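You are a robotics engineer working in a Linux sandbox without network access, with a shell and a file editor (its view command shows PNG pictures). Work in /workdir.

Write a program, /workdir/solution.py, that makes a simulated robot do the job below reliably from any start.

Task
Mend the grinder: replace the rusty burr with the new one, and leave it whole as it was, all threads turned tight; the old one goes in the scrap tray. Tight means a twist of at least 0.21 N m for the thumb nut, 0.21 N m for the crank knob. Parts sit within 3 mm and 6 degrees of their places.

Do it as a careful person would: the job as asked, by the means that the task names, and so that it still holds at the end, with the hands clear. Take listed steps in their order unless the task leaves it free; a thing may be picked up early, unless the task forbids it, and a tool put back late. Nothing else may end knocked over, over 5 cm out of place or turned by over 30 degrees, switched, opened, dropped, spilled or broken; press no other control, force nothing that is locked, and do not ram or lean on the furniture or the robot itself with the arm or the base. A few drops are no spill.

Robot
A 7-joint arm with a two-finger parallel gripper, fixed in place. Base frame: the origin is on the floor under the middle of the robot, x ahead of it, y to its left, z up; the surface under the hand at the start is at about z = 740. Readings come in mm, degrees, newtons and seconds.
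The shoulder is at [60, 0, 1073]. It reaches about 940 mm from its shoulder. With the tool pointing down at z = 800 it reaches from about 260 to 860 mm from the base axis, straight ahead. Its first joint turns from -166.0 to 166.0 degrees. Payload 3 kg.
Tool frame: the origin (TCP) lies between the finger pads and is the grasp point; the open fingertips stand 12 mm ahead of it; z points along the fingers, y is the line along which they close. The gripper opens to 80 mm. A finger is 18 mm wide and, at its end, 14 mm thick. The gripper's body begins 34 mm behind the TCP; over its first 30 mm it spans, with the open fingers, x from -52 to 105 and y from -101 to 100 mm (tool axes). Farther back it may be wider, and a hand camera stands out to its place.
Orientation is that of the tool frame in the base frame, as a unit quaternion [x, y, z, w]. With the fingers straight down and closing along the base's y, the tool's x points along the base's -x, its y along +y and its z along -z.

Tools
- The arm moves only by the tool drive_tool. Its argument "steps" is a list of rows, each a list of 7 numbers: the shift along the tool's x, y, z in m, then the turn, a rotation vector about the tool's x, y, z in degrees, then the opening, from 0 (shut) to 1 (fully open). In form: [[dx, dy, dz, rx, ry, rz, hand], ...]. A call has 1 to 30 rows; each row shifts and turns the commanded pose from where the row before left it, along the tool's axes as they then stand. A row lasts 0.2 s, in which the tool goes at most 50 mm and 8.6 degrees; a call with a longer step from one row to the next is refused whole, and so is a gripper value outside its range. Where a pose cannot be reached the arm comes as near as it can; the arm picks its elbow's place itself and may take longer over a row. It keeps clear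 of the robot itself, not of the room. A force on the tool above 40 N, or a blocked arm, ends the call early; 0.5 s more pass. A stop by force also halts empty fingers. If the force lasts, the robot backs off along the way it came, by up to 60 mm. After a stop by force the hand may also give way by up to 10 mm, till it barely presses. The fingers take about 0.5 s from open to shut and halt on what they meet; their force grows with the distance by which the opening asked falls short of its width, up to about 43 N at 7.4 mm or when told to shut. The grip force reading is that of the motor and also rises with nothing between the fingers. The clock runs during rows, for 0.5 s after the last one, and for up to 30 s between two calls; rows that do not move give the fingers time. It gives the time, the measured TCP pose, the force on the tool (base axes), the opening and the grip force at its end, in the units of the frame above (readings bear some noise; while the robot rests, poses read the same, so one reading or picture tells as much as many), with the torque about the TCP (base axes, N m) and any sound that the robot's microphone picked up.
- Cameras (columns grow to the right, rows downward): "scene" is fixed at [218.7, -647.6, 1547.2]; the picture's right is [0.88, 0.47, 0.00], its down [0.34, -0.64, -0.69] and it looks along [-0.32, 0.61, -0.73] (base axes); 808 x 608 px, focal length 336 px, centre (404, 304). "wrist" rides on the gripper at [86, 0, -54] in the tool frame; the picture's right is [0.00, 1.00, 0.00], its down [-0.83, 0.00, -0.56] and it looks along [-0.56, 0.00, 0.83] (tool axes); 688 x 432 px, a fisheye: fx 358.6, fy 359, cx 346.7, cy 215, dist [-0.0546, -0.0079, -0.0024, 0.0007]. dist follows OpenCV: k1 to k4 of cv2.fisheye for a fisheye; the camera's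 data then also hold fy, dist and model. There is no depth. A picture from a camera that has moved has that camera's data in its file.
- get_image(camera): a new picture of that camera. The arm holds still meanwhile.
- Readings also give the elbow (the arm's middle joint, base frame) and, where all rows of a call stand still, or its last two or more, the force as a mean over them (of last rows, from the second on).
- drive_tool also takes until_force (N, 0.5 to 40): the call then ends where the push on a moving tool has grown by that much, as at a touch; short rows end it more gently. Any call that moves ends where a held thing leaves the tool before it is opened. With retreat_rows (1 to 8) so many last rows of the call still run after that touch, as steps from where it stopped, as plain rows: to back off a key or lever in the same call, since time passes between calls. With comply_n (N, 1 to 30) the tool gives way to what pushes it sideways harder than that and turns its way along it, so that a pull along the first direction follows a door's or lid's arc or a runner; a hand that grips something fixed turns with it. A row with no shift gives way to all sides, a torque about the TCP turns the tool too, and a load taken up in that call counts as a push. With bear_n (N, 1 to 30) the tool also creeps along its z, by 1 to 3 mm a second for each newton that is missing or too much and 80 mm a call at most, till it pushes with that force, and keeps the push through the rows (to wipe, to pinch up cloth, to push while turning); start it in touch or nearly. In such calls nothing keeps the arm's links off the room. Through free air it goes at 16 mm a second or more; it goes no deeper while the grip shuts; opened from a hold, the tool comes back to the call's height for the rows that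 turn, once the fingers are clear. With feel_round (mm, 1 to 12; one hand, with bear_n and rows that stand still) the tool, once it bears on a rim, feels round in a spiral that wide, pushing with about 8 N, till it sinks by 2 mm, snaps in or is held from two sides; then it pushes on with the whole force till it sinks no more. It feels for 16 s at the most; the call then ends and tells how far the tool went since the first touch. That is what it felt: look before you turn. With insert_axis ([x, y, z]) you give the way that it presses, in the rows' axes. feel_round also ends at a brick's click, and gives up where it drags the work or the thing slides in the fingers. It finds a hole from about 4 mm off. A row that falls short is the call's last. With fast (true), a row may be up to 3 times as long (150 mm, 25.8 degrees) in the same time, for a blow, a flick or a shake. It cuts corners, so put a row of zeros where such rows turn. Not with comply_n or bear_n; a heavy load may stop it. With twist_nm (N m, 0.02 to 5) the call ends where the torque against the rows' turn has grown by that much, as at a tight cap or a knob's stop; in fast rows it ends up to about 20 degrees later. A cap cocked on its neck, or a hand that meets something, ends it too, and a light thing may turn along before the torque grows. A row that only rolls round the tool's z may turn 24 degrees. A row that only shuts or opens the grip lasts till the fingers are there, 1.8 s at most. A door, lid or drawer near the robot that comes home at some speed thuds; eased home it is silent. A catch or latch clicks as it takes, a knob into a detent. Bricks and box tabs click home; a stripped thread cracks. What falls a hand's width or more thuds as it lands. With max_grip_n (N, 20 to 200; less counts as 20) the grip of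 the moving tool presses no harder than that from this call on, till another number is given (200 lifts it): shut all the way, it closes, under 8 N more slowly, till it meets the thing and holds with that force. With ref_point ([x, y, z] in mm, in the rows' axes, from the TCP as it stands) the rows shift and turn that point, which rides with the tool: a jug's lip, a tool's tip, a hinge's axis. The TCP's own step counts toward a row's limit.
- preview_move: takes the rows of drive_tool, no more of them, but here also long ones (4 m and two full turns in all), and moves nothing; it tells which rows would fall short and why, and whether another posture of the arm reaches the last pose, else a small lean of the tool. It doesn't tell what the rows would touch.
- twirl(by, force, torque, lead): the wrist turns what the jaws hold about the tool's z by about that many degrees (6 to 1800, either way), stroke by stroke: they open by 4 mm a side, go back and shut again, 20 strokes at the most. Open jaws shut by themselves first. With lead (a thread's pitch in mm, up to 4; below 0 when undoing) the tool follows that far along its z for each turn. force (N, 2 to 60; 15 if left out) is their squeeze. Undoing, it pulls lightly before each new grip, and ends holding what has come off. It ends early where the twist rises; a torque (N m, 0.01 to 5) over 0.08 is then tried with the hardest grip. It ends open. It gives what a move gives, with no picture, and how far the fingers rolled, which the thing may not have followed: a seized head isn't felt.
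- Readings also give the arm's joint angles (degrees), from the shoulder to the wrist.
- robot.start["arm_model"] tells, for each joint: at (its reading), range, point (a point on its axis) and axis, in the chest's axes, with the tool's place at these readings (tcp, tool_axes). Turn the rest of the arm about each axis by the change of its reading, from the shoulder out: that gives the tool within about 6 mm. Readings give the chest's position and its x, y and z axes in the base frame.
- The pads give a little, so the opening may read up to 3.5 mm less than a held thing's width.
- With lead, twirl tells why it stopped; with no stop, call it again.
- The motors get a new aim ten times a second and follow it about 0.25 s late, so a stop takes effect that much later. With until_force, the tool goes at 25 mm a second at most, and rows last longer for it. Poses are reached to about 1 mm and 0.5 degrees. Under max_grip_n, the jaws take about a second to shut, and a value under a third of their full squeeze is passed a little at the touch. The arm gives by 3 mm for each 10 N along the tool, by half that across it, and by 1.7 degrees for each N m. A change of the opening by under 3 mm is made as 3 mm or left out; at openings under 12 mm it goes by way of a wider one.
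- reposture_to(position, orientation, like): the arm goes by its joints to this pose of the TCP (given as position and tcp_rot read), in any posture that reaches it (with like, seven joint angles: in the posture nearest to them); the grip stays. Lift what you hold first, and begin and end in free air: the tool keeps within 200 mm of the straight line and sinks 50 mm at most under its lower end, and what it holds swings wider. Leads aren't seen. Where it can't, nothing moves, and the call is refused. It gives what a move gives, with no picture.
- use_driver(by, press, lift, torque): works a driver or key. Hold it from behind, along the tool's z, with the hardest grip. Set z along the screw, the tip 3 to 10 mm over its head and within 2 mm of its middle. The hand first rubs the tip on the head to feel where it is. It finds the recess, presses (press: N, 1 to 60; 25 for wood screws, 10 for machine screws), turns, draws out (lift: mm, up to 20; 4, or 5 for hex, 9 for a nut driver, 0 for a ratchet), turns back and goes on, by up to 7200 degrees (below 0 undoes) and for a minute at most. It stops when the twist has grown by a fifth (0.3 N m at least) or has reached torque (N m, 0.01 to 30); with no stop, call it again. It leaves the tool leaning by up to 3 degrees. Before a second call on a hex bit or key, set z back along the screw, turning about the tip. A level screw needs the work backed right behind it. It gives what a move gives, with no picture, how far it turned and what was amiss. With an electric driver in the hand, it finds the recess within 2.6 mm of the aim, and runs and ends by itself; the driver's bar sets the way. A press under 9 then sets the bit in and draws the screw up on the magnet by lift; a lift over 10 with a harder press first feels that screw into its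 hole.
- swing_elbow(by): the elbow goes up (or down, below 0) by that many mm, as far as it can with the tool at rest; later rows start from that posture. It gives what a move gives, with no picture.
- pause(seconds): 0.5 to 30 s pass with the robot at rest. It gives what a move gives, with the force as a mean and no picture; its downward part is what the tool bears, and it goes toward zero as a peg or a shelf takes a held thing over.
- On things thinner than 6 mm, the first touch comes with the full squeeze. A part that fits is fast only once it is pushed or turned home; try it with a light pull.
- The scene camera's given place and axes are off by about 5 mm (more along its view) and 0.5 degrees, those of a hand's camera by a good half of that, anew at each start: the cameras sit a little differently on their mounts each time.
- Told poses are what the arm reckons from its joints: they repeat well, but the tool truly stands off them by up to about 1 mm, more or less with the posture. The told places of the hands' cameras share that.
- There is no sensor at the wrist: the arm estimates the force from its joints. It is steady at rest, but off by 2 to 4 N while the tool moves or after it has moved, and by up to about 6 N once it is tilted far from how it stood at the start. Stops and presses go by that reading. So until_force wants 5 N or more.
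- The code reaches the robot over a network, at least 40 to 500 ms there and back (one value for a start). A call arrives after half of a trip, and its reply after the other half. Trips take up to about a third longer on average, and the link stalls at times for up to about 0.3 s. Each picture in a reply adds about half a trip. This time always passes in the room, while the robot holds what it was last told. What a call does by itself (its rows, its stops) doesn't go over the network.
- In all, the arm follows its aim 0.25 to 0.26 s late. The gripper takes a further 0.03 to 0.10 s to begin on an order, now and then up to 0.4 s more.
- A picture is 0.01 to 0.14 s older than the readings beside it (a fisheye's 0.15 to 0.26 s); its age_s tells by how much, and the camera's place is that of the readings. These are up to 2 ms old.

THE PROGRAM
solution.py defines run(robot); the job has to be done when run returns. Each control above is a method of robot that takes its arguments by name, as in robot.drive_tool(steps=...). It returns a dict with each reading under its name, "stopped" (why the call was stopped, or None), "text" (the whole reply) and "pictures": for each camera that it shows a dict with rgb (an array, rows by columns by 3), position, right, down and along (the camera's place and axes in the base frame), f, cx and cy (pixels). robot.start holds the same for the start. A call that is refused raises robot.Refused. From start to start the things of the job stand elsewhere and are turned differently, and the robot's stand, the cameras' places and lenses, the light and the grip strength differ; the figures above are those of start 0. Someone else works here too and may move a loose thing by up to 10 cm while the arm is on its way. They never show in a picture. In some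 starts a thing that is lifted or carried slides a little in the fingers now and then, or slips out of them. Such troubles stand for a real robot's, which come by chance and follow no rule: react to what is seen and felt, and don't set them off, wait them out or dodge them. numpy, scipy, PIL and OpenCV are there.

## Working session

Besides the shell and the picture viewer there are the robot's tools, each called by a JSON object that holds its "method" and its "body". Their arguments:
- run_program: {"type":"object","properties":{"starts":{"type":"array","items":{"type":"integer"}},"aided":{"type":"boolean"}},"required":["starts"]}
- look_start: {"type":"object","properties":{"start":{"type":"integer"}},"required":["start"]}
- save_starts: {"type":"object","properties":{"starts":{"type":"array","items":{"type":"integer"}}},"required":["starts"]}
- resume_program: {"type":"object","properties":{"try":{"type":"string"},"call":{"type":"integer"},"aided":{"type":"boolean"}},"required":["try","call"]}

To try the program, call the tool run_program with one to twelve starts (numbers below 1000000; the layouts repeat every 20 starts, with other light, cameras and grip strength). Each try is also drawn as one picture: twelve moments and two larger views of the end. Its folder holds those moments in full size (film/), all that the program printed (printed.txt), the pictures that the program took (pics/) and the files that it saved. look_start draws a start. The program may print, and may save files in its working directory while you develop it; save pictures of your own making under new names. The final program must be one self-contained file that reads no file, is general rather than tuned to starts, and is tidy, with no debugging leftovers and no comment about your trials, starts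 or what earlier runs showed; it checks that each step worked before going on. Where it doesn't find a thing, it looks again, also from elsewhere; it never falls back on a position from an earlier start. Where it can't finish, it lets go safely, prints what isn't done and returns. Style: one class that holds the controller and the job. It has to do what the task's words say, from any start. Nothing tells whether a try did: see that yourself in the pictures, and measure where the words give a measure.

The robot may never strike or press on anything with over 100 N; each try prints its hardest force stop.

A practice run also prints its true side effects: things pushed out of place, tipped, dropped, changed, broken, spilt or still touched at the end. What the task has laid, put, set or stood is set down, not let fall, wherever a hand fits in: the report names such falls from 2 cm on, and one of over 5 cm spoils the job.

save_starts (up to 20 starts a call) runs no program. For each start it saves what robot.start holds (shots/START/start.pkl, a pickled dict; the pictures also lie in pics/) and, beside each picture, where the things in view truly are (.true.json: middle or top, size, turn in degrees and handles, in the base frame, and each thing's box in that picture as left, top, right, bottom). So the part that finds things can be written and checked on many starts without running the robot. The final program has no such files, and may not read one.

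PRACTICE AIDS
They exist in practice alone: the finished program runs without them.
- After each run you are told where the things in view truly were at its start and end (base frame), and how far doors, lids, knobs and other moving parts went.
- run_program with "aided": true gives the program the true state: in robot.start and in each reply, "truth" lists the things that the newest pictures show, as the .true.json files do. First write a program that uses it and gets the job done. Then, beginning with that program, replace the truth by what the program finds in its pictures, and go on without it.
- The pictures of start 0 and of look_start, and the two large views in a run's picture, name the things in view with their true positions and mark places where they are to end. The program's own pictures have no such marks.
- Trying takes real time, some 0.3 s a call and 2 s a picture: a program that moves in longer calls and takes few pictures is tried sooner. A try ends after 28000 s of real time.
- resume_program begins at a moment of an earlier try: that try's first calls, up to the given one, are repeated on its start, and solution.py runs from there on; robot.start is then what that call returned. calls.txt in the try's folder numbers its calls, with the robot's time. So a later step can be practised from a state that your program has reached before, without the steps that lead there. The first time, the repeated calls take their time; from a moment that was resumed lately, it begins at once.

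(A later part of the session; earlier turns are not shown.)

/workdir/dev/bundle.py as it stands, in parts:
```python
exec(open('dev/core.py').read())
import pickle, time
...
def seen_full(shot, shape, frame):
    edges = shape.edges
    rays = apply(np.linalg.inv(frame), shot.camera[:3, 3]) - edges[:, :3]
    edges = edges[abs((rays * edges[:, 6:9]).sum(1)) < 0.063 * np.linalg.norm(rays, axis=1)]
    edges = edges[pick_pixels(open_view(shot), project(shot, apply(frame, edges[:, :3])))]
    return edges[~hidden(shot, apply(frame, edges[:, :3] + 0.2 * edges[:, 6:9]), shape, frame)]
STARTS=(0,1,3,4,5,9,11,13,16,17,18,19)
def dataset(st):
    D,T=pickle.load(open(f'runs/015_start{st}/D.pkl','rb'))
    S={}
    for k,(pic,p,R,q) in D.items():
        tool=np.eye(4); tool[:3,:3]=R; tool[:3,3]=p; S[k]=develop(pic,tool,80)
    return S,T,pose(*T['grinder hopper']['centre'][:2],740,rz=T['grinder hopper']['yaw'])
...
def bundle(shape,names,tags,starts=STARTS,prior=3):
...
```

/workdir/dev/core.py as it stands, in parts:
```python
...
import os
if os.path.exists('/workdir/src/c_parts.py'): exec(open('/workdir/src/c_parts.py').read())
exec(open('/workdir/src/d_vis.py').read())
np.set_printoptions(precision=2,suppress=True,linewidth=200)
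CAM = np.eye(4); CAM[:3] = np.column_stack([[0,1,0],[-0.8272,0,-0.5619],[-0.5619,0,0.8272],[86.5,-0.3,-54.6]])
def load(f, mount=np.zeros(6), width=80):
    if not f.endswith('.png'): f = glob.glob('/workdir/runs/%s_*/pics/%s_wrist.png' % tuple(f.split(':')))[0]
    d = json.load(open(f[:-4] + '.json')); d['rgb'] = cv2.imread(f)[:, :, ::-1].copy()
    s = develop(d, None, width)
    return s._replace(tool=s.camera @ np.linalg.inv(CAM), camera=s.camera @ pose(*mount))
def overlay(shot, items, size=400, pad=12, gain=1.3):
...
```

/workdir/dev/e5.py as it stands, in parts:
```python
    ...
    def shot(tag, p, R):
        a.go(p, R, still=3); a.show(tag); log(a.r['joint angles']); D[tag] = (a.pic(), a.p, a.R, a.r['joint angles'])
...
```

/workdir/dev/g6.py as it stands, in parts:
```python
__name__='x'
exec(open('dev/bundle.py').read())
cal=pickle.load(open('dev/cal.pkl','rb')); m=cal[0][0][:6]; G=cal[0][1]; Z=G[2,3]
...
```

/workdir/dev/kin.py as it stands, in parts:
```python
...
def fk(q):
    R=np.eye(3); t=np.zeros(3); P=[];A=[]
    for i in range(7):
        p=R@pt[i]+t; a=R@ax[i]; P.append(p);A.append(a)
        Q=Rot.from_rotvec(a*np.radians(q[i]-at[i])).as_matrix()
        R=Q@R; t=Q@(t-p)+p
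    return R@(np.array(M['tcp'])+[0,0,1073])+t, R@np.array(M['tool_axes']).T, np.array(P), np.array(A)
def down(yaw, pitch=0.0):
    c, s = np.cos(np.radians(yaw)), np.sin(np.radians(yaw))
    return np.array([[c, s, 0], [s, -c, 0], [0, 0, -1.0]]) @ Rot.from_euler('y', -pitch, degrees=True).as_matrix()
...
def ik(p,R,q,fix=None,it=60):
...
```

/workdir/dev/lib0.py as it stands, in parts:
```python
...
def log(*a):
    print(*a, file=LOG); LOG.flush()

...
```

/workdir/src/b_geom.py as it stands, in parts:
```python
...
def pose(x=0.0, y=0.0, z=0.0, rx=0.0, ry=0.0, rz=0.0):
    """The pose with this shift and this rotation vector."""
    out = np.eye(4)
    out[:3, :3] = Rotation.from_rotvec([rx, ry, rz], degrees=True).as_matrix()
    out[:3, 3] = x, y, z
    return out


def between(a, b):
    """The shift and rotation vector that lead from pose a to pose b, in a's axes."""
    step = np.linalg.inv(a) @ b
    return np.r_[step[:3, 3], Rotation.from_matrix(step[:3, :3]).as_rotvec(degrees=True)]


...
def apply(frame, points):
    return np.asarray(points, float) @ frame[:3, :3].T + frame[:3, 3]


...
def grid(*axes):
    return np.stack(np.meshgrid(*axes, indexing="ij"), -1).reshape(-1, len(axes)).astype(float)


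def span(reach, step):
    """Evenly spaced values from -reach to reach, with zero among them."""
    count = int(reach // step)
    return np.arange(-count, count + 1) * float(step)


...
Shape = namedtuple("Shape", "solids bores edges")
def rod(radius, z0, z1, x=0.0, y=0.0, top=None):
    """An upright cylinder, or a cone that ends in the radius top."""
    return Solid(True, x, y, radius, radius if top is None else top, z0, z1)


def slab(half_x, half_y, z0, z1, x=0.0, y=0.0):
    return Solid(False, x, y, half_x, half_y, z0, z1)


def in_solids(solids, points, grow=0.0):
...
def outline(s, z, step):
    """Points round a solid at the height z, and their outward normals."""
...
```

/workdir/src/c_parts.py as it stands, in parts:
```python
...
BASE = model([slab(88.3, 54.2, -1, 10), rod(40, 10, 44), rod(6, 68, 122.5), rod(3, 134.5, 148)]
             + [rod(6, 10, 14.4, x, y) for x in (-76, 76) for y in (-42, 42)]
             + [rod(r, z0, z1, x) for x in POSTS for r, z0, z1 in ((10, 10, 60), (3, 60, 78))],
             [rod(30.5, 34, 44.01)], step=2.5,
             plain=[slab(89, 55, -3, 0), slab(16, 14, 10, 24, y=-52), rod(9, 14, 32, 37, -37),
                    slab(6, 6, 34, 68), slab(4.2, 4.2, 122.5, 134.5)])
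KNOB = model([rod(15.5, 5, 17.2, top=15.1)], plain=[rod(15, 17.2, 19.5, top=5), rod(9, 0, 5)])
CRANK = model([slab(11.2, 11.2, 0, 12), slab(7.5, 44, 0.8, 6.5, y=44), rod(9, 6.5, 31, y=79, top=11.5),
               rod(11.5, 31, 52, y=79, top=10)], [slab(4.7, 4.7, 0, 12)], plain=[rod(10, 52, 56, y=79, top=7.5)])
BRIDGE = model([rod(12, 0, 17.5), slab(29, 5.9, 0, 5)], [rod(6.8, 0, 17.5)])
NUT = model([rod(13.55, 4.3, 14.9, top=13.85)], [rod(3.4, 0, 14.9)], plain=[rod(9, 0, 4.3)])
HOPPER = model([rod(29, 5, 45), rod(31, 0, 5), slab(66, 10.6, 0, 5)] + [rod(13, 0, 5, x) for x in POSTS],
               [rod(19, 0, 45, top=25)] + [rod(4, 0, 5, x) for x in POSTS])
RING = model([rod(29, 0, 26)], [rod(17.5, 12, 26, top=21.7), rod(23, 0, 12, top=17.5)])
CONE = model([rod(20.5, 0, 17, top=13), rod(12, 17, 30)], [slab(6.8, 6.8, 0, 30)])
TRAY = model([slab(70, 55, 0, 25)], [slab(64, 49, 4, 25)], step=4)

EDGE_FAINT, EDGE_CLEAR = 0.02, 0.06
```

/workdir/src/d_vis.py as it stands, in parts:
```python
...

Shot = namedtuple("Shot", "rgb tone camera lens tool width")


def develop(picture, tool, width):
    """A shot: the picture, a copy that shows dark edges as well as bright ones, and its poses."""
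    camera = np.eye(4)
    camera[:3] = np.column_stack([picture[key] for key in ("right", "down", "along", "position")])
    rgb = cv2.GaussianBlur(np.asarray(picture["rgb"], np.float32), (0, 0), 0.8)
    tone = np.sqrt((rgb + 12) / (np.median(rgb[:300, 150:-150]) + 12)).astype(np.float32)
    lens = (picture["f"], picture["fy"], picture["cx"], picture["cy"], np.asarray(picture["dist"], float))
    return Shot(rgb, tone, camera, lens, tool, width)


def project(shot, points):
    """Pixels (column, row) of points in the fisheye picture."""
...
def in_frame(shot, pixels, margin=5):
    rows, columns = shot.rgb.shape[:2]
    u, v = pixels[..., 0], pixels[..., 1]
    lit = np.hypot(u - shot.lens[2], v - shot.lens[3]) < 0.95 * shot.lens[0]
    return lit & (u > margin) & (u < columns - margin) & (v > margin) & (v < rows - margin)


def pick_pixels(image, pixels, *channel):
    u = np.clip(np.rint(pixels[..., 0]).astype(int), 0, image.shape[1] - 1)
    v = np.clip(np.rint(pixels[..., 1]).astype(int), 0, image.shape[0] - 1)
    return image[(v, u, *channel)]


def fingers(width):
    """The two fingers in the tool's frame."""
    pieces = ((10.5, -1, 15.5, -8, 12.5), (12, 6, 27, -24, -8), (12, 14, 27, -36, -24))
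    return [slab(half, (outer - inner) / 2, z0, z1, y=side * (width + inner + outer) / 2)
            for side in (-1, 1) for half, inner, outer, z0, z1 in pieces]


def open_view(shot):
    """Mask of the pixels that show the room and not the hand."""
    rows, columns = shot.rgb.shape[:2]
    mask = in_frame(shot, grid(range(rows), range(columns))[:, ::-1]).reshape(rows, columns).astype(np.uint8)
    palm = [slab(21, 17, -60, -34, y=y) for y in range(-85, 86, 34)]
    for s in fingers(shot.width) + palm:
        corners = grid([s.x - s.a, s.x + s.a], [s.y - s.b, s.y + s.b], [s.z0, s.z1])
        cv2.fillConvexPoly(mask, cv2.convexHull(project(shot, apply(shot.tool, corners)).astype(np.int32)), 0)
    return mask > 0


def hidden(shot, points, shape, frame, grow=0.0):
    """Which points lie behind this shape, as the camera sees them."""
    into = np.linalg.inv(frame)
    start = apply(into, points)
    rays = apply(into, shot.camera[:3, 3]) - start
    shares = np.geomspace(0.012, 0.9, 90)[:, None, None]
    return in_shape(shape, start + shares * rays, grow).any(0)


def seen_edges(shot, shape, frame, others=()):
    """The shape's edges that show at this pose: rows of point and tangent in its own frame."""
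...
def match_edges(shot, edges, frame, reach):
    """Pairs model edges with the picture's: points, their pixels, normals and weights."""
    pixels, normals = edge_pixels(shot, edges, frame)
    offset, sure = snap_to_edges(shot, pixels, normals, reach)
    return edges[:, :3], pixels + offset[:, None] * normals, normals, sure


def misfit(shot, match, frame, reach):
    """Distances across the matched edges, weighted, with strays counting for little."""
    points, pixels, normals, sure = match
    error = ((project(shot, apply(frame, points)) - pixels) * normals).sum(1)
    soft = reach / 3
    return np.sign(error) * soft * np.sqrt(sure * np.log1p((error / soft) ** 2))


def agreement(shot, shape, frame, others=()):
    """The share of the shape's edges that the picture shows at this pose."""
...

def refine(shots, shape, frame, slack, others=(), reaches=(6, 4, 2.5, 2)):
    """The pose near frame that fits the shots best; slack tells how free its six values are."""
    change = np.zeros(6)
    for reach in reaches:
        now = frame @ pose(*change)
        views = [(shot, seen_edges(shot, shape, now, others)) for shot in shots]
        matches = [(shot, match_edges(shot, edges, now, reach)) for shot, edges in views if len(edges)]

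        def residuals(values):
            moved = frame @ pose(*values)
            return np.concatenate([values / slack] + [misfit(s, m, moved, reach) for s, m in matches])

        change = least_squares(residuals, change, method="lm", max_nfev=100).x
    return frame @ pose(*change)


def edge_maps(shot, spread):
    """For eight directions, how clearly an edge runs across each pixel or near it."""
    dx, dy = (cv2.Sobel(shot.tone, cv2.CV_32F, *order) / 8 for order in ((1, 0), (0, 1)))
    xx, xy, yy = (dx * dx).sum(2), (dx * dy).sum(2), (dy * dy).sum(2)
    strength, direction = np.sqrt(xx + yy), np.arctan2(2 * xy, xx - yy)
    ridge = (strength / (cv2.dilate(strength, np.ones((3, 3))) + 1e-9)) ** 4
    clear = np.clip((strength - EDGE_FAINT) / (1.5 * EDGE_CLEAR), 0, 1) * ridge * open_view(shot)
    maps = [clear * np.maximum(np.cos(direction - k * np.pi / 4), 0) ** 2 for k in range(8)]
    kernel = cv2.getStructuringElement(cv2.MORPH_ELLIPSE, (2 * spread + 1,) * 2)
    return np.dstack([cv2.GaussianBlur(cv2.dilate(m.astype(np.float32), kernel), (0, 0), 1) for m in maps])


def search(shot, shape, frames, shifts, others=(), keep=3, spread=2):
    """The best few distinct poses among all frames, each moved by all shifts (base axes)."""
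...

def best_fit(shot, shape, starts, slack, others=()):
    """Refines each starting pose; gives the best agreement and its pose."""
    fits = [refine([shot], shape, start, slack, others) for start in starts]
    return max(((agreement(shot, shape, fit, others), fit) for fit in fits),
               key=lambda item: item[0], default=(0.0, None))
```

View /workdir/dev/a.png

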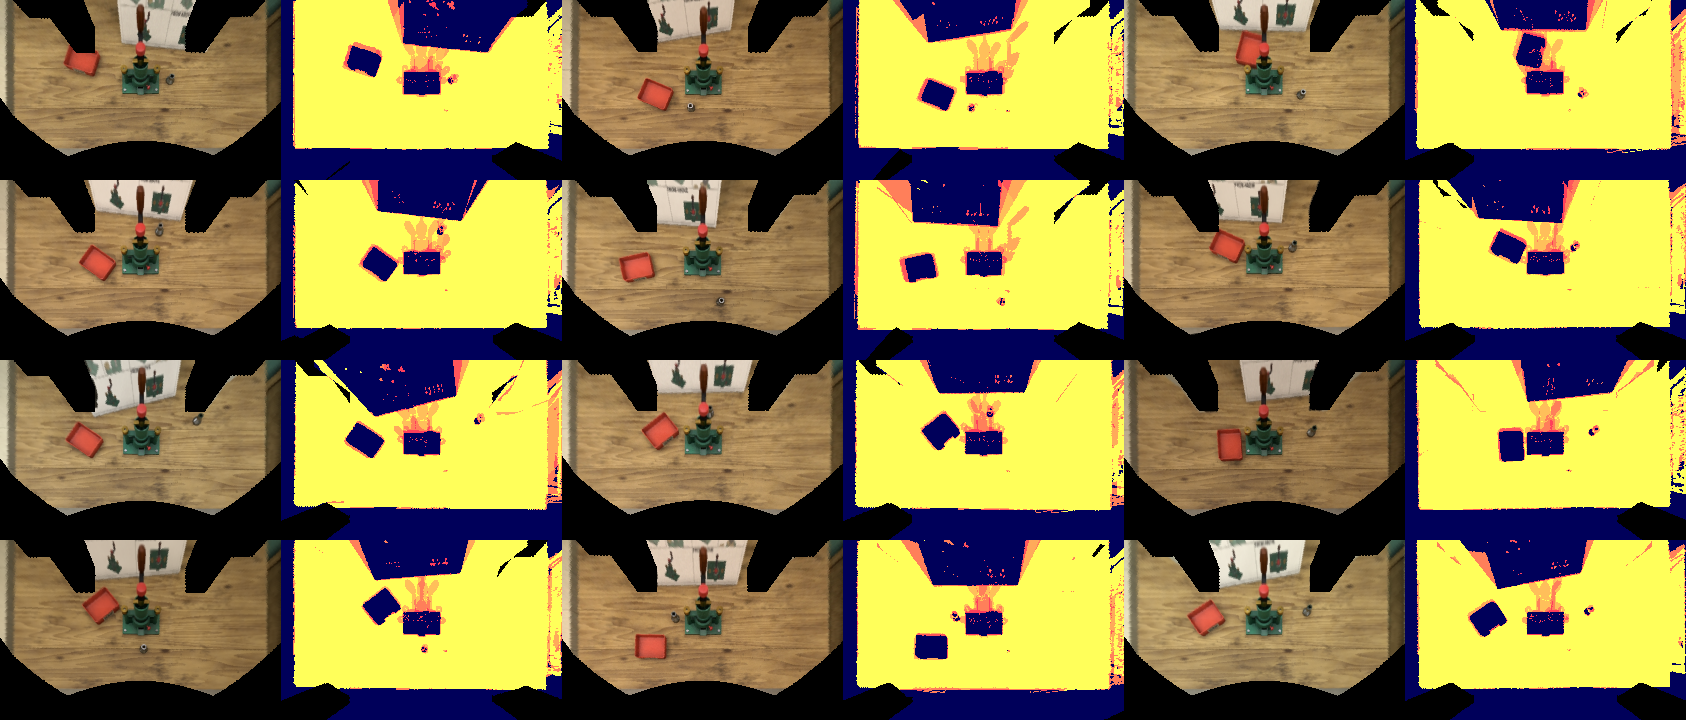

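```bash
cd /workdir && cat > dev/kin3.py <<'EOF'
__name__='x'
exec(open('dev/kin.py').read())
np.set_printoptions(precision=0,suppress=True,linewidth=200)
def follow(q,way):
    for a,b in zip(way,way[1:]):
        for t in np.linspace(0,1,25)[1:]:
            r,z,rel,lean=np.array(a)*(1-t)+np.array(b)*t
            q=ik(np.array([60+r,0,z]),down(rel,-lean),q)
            if q is None: return None
    return q
for r in (420,520,620,740,840):
    q0=ik(np.array([60+550,0,960]),down(180),[0,10,0,110,0,60,0],2); q0[6]=80
    for rel in (0,10,20,30,45,70,100,130):
        q=follow(q0,[(550,960,100,0),(550,960,100,55),(r,960,rel,55),(r,790,rel,55)])
        if q is None: print(r,rel,None); continue
        P=fk(q)[2]; print(r,rel,q,'elbow',P[3],'wrist',P[5],'d %.0f'%np.linalg.norm(P[5]-P[0]))
EOF
python3 dev/kin3.py
```

```text
420 0 [-24.  18.  21. 156. 180.  48.  -8.] elbow [ 229.  -43. 1349.] wrist [360. -12. 980.] d 315
420 10 [-20.  18.  15. 155. 165.  47.  -3.] elbow [ 229.  -40. 1350.] wrist [363. -25. 981.] d 318
420 20 [-18.  18.  10. 154. 151.  46.   2.] elbow [ 230.  -39. 1349.] wrist [367. -39. 981.] d 323
420 30 [-17.  18.   7. 153. 136.  47.   5.] elbow [ 232.  -41. 1347.] wrist [372. -52. 980.] d 330
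420 45 [-17.  20.   4. 150. 115.  49.  10.] elbow [ 237.  -48. 1343.] wrist [384. -74. 980.] d 345
420 70 [-19.  23.   3. 143.  83.  54.  17.] elbow [ 250.  -62. 1332.] wrist [ 415. -105.  978.] d 382
420 100 [-20.  29.   3. 132.  52.  65.  20.] elbow [ 272.  -71. 1311.] wrist [ 472. -125.  976.] d 441
420 130 [-17.  35.   4. 119.  29.  76.  17.] elbow [ 299.  -66. 1286.] wrist [ 538. -110.  977.] d 500
520 0 [ -9.  25.   8. 138. 181.  38.  -4.] elbow [ 269.  -21. 1323.] wrist [461.  -7. 981.] d 411
520 10 [ -9.  26.   7. 137. 165.  38.   2.] elbow [ 269.  -24. 1323.] wrist [462. -18. 981.] d 413
520 20 [-10.  26.   6. 137. 149.  38.   8.] elbow [ 270.  -29. 1322.] wrist [463. -30. 980.] d 415
520 30 [-12.  26.   6. 136. 134.  40.  13.] elbow [ 271.  -35. 1320.] wrist [466. -43. 979.] d 419
520 45 [-14.  28.   6. 134. 112.  44.  20.] elbow [ 274.  -47. 1315.] wrist [473. -66. 977.] d 429
520 70 [-18.  31.   5. 127.  80.  53.  27.] elbow [ 286.  -65. 1300.] wrist [ 500. -103.  973.] d 463
520 100 [-18.  38.   4. 113.  50.  69.  29.] elbow [ 310.  -75. 1269.] wrist [ 560. -131.  972.] d 527
520 130 [-15.  47.   5.  96.  28.  85.  24.] elbow [ 338.  -69. 1230.] wrist [ 632. -118.  974.] d 592
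620 0 [  7.  36.  -6. 117. 178.  27.   5.] elbow [ 310.   20. 1282.] wrist [561.   8. 980.] d 509
620 10 [  1.  35.  -2. 118. 161.  29.  11.] elbow [ 310.    2. 1283.] wrist [559.  -4. 979.] d 507
620 20 [ -4.  35.   2. 118. 144.  31.  17.] elbow [ 310.  -15. 1283.] wrist [557. -17. 978.] d 506
620 30 [ -9.  36.   5. 118. 128.  33.  23.] elbow [ 310.  -30. 1281.] wrist [556. -32. 975.] d 507
620 45 [-13.  37.   7. 116. 105.  39.  30.] elbow [ 312.  -48. 1276.] wrist [559. -58. 971.] d 513
620 70 [-16.  41.   6. 108.  74.  53.  38.] elbow [ 322.  -68. 1255.] wrist [ 585. -103.  966.] d 546
620 100 [-16.  51.   4.  90.  48.  75.  38.] elbow [ 346.  -78. 1209.] wrist [ 649. -138.  965.] d 614
620 130 [-14.  65.   5.  62.  27.  98.  33.] elbow [ 373.  -70. 1134.] wrist [ 725. -128.  969.] d 685
740 0 [ 20.  54. -21.  87. 165.  14.  33.] elbow [ 353.   74. 1196.] wrist [673.  47. 969.] d 623
740 10 [  8.  51.  -8.  89. 149.  18.  31.] elbow [ 355.   32. 1209.] wrist [667.  23. 970.] d 616
740 20 [ -2.  50.   2.  90. 131.  20.  34.] elbow [ 355.   -5. 1212.] wrist [663.   3. 968.] d 612
740 30 [ -8.  50.   8.  92. 113.  24.  40.] elbow [ 354.  -28. 1212.] wrist [658. -16. 964.] d 608
740 45 [-11.  51.   8.  91.  91.  35.  48.] elbow [ 354.  -47. 1207.] wrist [657. -50. 957.] d 611
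740 70 [-14.  58.   6.  79.  66.  56.  54.] elbow [ 364.  -66. 1173.] wrist [ 686. -107.  952.] d 646
740 100 [-14.  84.   6.  30.  43.  92.  59.] elbow [ 375.  -71. 1026.] wrist [ 751. -154.  946.] d 719
740 130 None
840 0 [  6.  76.   2.  46. 117.  -7.  65.] elbow [ 385.   35. 1071.] wrist [752.  79. 940.] d 709
840 10 [  0.  71.   8.  56. 108.   2.  62.] elbow [ 385.   13. 1101.] wrist [743.  51. 942.] d 697
840 20 [-3. 68.  9. 62. 96. 11. 66.] elbow [ 384.   -5. 1116.] wrist [733.  24. 939.] d 687
840 30 [-5. 67.  8. 64. 86. 21. 68.] elbow [ 383.  -18. 1121.] wrist [729.  -5. 936.] d 683
840 45 [-8. 69.  6. 60. 74. 36. 70.] elbow [ 383.  -34. 1109.] wrist [733. -49. 933.] d 690
840 70 None
840 100 None
840 130 None
```

```bash
cd /workdir && python3 - <<'EOF'
s=open('src/c_parts.py').read()
s=s[:s.index('EDGE_FAINT')]+'''# Colours are ranges of log(red / green) and log(green / blue), less those of the bench.
WOOD, RED, GREEN = (-0.09, 0.09, -0.15, 0.15), (0.4, 2, -0.7, 0.1), (-2, -0.35, -0.5, 0.5)
BRASS, STEEL, RUST = (-0.15, 0.35, 0.16, 2), (-0.4, -0.08, -0.8, -0.2), (0.08, 0.5, -0.45, -0.02)

# seat: x and z on the grinder.  period: the turn after which it looks the same (0 if round).
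# width, opening: of the jaws.  heights: of the grip over its foot, upright and leaning.
# turns: headings of the hand, from the part's x, with which it fits at the grinder.
# rims: heights on the grinder where it may catch on its way down.  thread: its turns (of 1 mm).
Part = namedtuple("Part", "shape colour period seat width opening heights turns rims thread", defaults=[0] * 7)
ANY_TURN = tuple(range(0, 360, 15))
PARTS = {
    "knob": Part(KNOB, RED, 0, (0, 134.5), 31, 44, (14,), ANY_TURN, (148,), 6.5),
    "crank": Part(CRANK, STEEL, 360, (0, 122.5), 22.5, 38, (14,), (-90,), (134.5,)),
    "bridge": Part(BRIDGE, BRASS, 180, (0, 105), 23.3, 38, (16,), (0, 180), (134.5, 122.5)),
    "right nut": Part(NUT, BRASS, 0, (66, 66), 26.3, 38, (15,), ANY_TURN, (78,), 6),
    "left nut": Part(NUT, BRASS, 0, (-66, 66), 26.3, 38, (15,), ANY_TURN, (78,), 6),
    "hopper": Part(HOPPER, GREEN, 180, (0, 60), 57, 78, (38, 42), (90,), (78,)),
    "ring": Part(RING, STEEL, 0, (0, 34), 57, 72, (18, 29), (90,), (44,)),
    "rusty burr": Part(CONE, RUST, 90, (0, 38), 23.1, 44, (31, 34), (0, 90, 180, 270), ()),
    "new burr": Part(CONE, STEEL, 90, (0, 38), 23.1, 44, (31, 34), (0, 90, 180, 270), (122.5, 68)),
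    "tray": Part(TRAY, RED, 180),
}
STRIP = ("knob", "crank", "bridge", "right nut", "left nut", "hopper", "ring", "rusty burr")
BUILD = ("new burr", "ring", "hopper", "left nut", "right nut", "bridge", "crank", "knob")
WHOLE = joined([(BASE, 0, 0)] + [(PARTS[name].shape, *PARTS[name].seat) for name in STRIP[:-1]])

LEAN = 55.0
EDGE_FAINT, EDGE_CLEAR = 0.02, 0.06
'''
open('src/c_parts.py','w').write(s)
s=open('src/b_geom.py').read()
s+='''

def joined(items):
    """One shape made of several, each shifted by its x and z."""
    def moved(field):
        return [s._replace(x=s.x + x, z0=s.z0 + z, z1=s.z1 + z) for shape, x, z in items for s in shape[field]]
    return Shape(moved(0), moved(1), np.vstack([shape.edges + [x, 0, z, *[0] * 6] for shape, x, z in items]))


def skin(solids, step):
    """Points all over these solids, about step apart."""
    clouds = []
    for s in solids:
        limits = ((s.x - s.a, s.x + s.a), (s.y - s.b, s.y + s.b), (s.z0, s.z1))
        points = grid(*(np.linspace(low, high, 2 + int((high - low) / step)) for low, high in limits))
        clouds.append(points[in_solids([s], points, 3) & ~in_solids([s], points, -step / 2)])
    return np.vstack(clouds)
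'''
open('src/b_geom.py','w').write(s)

s=open('src/d_vis.py').read()
s=s.replace('''Shot = namedtuple("Shot", "rgb tone camera lens tool width")''','''Shot = namedtuple("Shot", "rgb tone camera lens tool room")''')
s=s.replace('''    return Shot(rgb, tone, camera, lens, tool, width)
''','''    shot = Shot(rgb, tone, camera @ mount, lens, tool, None)
    return shot._replace(room=open_view(shot, width))
''').replace("def develop(picture, tool, width):","def develop(picture, mount, tool, width):")
a=s.index("def open_view"); b=s.index("def hidden")
s=s[:a]+'''def covered(shot, solids, frame):
    """Mask of the pixels that these solids cover."""
    mask = np.zeros(shot.rgb.shape[:2], np.uint8)
    for s in solids:
        points = apply(frame, np.vstack([outline(s, z, 6)[0] for z in (s.z0, s.z1)]))
        if ((points - shot.camera[:3, 3]) @ shot.camera[:3, 2]).min() > 0:
            cv2.fillConvexPoly(mask, cv2.convexHull(project(shot, points).astype(np.int32)), 1)
    return mask > 0


def open_view(shot, width):
    """Mask of the pixels that show the room and not the hand."""
    rows, columns = shot.rgb.shape[:2]
    lit = in_frame(shot, grid(range(rows), range(columns))[:, ::-1]).reshape(rows, columns)
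    palm = [slab(21, 17, -60, -34, y=y) for y in range(-85, 86, 34)]
    return lit & ~covered(shot, fingers(width) + palm, shot.tool)


'''+s[b:]
s=s.replace("pick_pixels(open_view(shot), ","pick_pixels(shot.room, ").replace("ridge * open_view(shot)","ridge * shot.room")
a=s.index("def refine"); b=s.index("def edge_maps")
s=s[:a]+'''def refine(shots, shape, frame, slack, others=(), axes=None, reaches=(6, 4, 2.5, 2)):
    """The pose near frame that fits the shots best.

    Slack tells how free it is along and about the given axes, or else its own.
    """
    axes = frame if axes is None else axes
    within = np.linalg.inv(axes) @ frame
    change = np.zeros(6)
    for reach in reaches:
        now = axes @ pose(*change) @ within
        views = [(shot, seen_edges(shot, shape, now, others)) for shot in shots]
        matches = [(shot, match_edges(shot, edges, now, reach)) for shot, edges in views if len(edges)]

        def residuals(values):
            moved = axes @ pose(*values) @ within
            return np.concatenate([values / slack] + [misfit(s, m, moved, reach) for s, m in matches])

        change = least_squares(residuals, change, method="lm", max_nfev=100).x
    return axes @ pose(*change) @ within


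def calibrate(shots, shape, frame):
    """The camera's error on its mount, and the pose of an upright shape, from views all round."""
    def remounted(values):
        return [shot._replace(camera=shot.camera @ pose(*values[:6])) for shot in shots]

    def placed(values):
        return frame @ pose(*values[6:9], rz=values[9])

    views = [seen_edges(shot, shape, frame) for shot in shots]
    fit = np.zeros(10)
    for reach in (12, 8, 6, 4, 2.5, 2):
        matches = [match_edges(shot, edges, placed(fit), reach) for shot, edges in zip(remounted(fit), views)]

        def residuals(values):
            errors = [misfit(s, m, placed(values), reach) for s, m in zip(remounted(values), matches)]
            return np.concatenate([values / [3, 3, 4, 0.4, 0.4, 0.4, 9, 9, 9, 5], *errors])

        fit = least_squares(residuals, fit, method="lm", max_nfev=200).x
    return pose(*fit[:6]), placed(fit), remounted(fit)


'''+s[b:]
s=s.replace('''def best_fit(shot, shape, starts, slack, others=()):''','''def best_fit(shot, shape, starts, slack, others=(), axes=None):''').replace("refine([shot], shape, start, slack, others)","refine([shot], shape, start, slack, others, axes)")
s+='''

def hue(rgb):
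    logs = np.log(rgb + 8)
    return logs[..., :2] - logs[..., 1:]


def coloured(shot, colour, bench_hue):
    """Mask of the room's pixels that have this colour."""
    offset = hue(shot.rgb) - bench_hue
    return ((offset > colour[::2]) & (offset < colour[1::2])).all(-1) & shot.room


def peaks(score, least, apart, count):
    """Indices of the highest few local maxima of a map."""
    score, found = score.copy(), []
    while len(found) < count and score.max() > least:
        i, j = np.unravel_index(score.argmax(), score.shape)
        score[max(i - apart, 0):i + apart + 1, max(j - apart, 0):j + apart + 1] = 0
        found.append((i, j))
    return found


def spot_grinder(shot, level):
    """The likeliest pose of the whole grinder, a green column under a red knob, and its agreement."""
    steps = span(700, 8)
    feet = grid(steps + shot.camera[0, 3], steps + shot.camera[1, 3], [level]).reshape(len(steps), -1, 3)
    green, red = (coloured(shot, colour, USUAL_BENCH_HUE) for colour in (GREEN, RED))

    def share(mask, offsets):
        return np.mean([pick_pixels(mask, project(shot, feet + offset)) for offset in offsets], 0)

    score = (share(green, grid([-25, 0, 25], [-25, 0, 25], [15, 45])) * share(red, grid([-7, 7], [-7, 7], [147]))
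             * (1 - share(green | red, outline(rod(130, 0, 1), 0, 50)[0])))
    fits = [(0.0, None)]
    for cell in peaks(ndimage.gaussian_filter(score, 0.8), 0.1, 8, 3):
        frames = [pose(*feet[cell], rz=yaw) for yaw in range(0, 360, 8)]
        starts = search(shot, WHOLE, frames, grid(span(21, 3), span(21, 3), [0]))
        fits.append(best_fit(shot, WHOLE, starts, [9, 9, 3, 0.01, 0.01, 5]))
    return max(fits, key=lambda fit: fit[0])
'''
open('src/d_vis.py','w').write(s)
s=open('src/c_parts.py').read()
s=s.replace("WOOD, RED, GREEN =","USUAL_BENCH_HUE = (0.2, 0.4)\nWOOD, RED, GREEN =")
open('src/c_parts.py','w').write(s)
s=open('dev/core.py').read()
s=s.replace('''    s = develop(d, None, width)
    return s._replace(tool=s.camera @ np.linalg.inv(CAM), camera=s.camera @ pose(*mount))''','''    c = np.eye(4); c[:3] = np.column_stack([d[k] for k in ("right", "down", "along", "position")])
    return develop(d, pose(*mount), c @ np.linalg.inv(CAM), width)''')
open('dev/core.py','w').write(s)
s=open('dev/bundle.py').read().replace("develop(pic,tool,80)","develop(pic,np.eye(4),tool,80)")
open('dev/bundle.py','w').write(s)
EOF
cat > dev/g7.py <<'EOF'
__name__='x'
exec(open('dev/bundle.py').read())
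print(len(WHOLE.edges))
for st in STARTS:
    S,T,G=dataset(st)
    for t in ('find','s0'):
        t0=time.time(); a,F=spot_grinder(S[t],740)
        print(st,t,'%.2f'%a,None if F is None else between(G,F),'%.1fs'%(time.time()-t0),project(S[t],G[:3,3]))
EOF
python3 dev/g7.py
```

```text
14422
0 find 0.77 [ 0.67  2.51  0.52 -0.    0.    0.15] 14.4s [146.57 161.21]
0 s0 0.76 [ 0.72  1.15  1.37 -0.   -0.    0.18] 13.1s [346.7  226.58]
1 find 0.81 [ 4.02  0.79  1.88 -0.   -0.    0.24] 12.7s [95.46 67.76]
1 s0 0.77 [ 3.89 -1.97  0.02 -0.   -0.    0.41] 14.2s [347.08 226.22]
3 find 0.80 [-3.05  0.16  6.11 -0.    0.   -0.58] 13.6s [593.08 139.3 ]
3 s0 0.76 [-1.66 -2.73  3.32 -0.    0.   -0.63] 13.3s [346.92 225.73]
4 find 0.76 [ 0.55  0.22  0.   -0.    0.    0.11] 13.7s [172.99 152.48]
4 s0 0.76 [-0.   -0.16  0.48 -0.   -0.    0.15] 13.9s [346.47 226.51]
5 find 0.80 [ 4.41 -6.78  4.1  -0.   -0.    0.18] 12.7s [102.68  60.99]
5 s0 0.78 [ 0.88 -7.4   3.61 -0.    0.   -0.31] 13.5s [347.76 226.38]
9 find 0.75 [-0.6   4.9  -3.95 -0.   -0.    0.17] 14.6s [256.39 169.64]
9 s0 0.77 [-0.76  4.44 -3.5  -0.   -0.    0.29] 27.8s [346.89 225.42]
11 find 0.76 [ 3.44 -0.48 -2.79 -0.    0.   -0.49] 13.3s [591.28 104.94]
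11 s0 0.77 [ 4.08 -0.22 -2.92 -0.    0.   -0.46] 13.6s [346.35 226.1 ]
13 find 0.76 [ 1.75 -3.15  3.42 -0.   -0.    0.1 ] 26.5s [525.58 201.24]
13 s0 0.72 [ 3.58 -3.23  3.7   0.   -0.    0.01] 14.3s [347.61 224.25]
16 find 0.77 [-1.56 -1.04 -3.34 -0.    0.    0.14] 13.5s [182.63 204.53]
16 s0 0.77 [-2.21 -2.54 -2.12  0.    0.    0.28] 13.3s [346.72 226.34]
17 find 0.73 [ 0.78 -2.72  2.59 -0.    0.   -0.51] 29.3s [384.58 129.13]
17 s0 0.74 [ 2.7  -3.12  3.11 -0.    0.   -0.5 ] 28.7s [346.62 226.13]
18 find 0.76 [ 2.61 -2.62 -2.39 -0.   -0.    0.35] 12.5s [420.19 251.37]
18 s0 0.76 [ 2.96 -2.33 -0.71 -0.   -0.    0.36] 13.4s [345.61 225.25]
19 find 0.72 [-1.22 -0.52 -3.68  0.    0.    0.12] 15.6s [278.88 134.68]
19 s0 0.72 [-1.91 -2.09 -1.78 -0.    0.    0.12] 14.6s [347.5  226.11]
```

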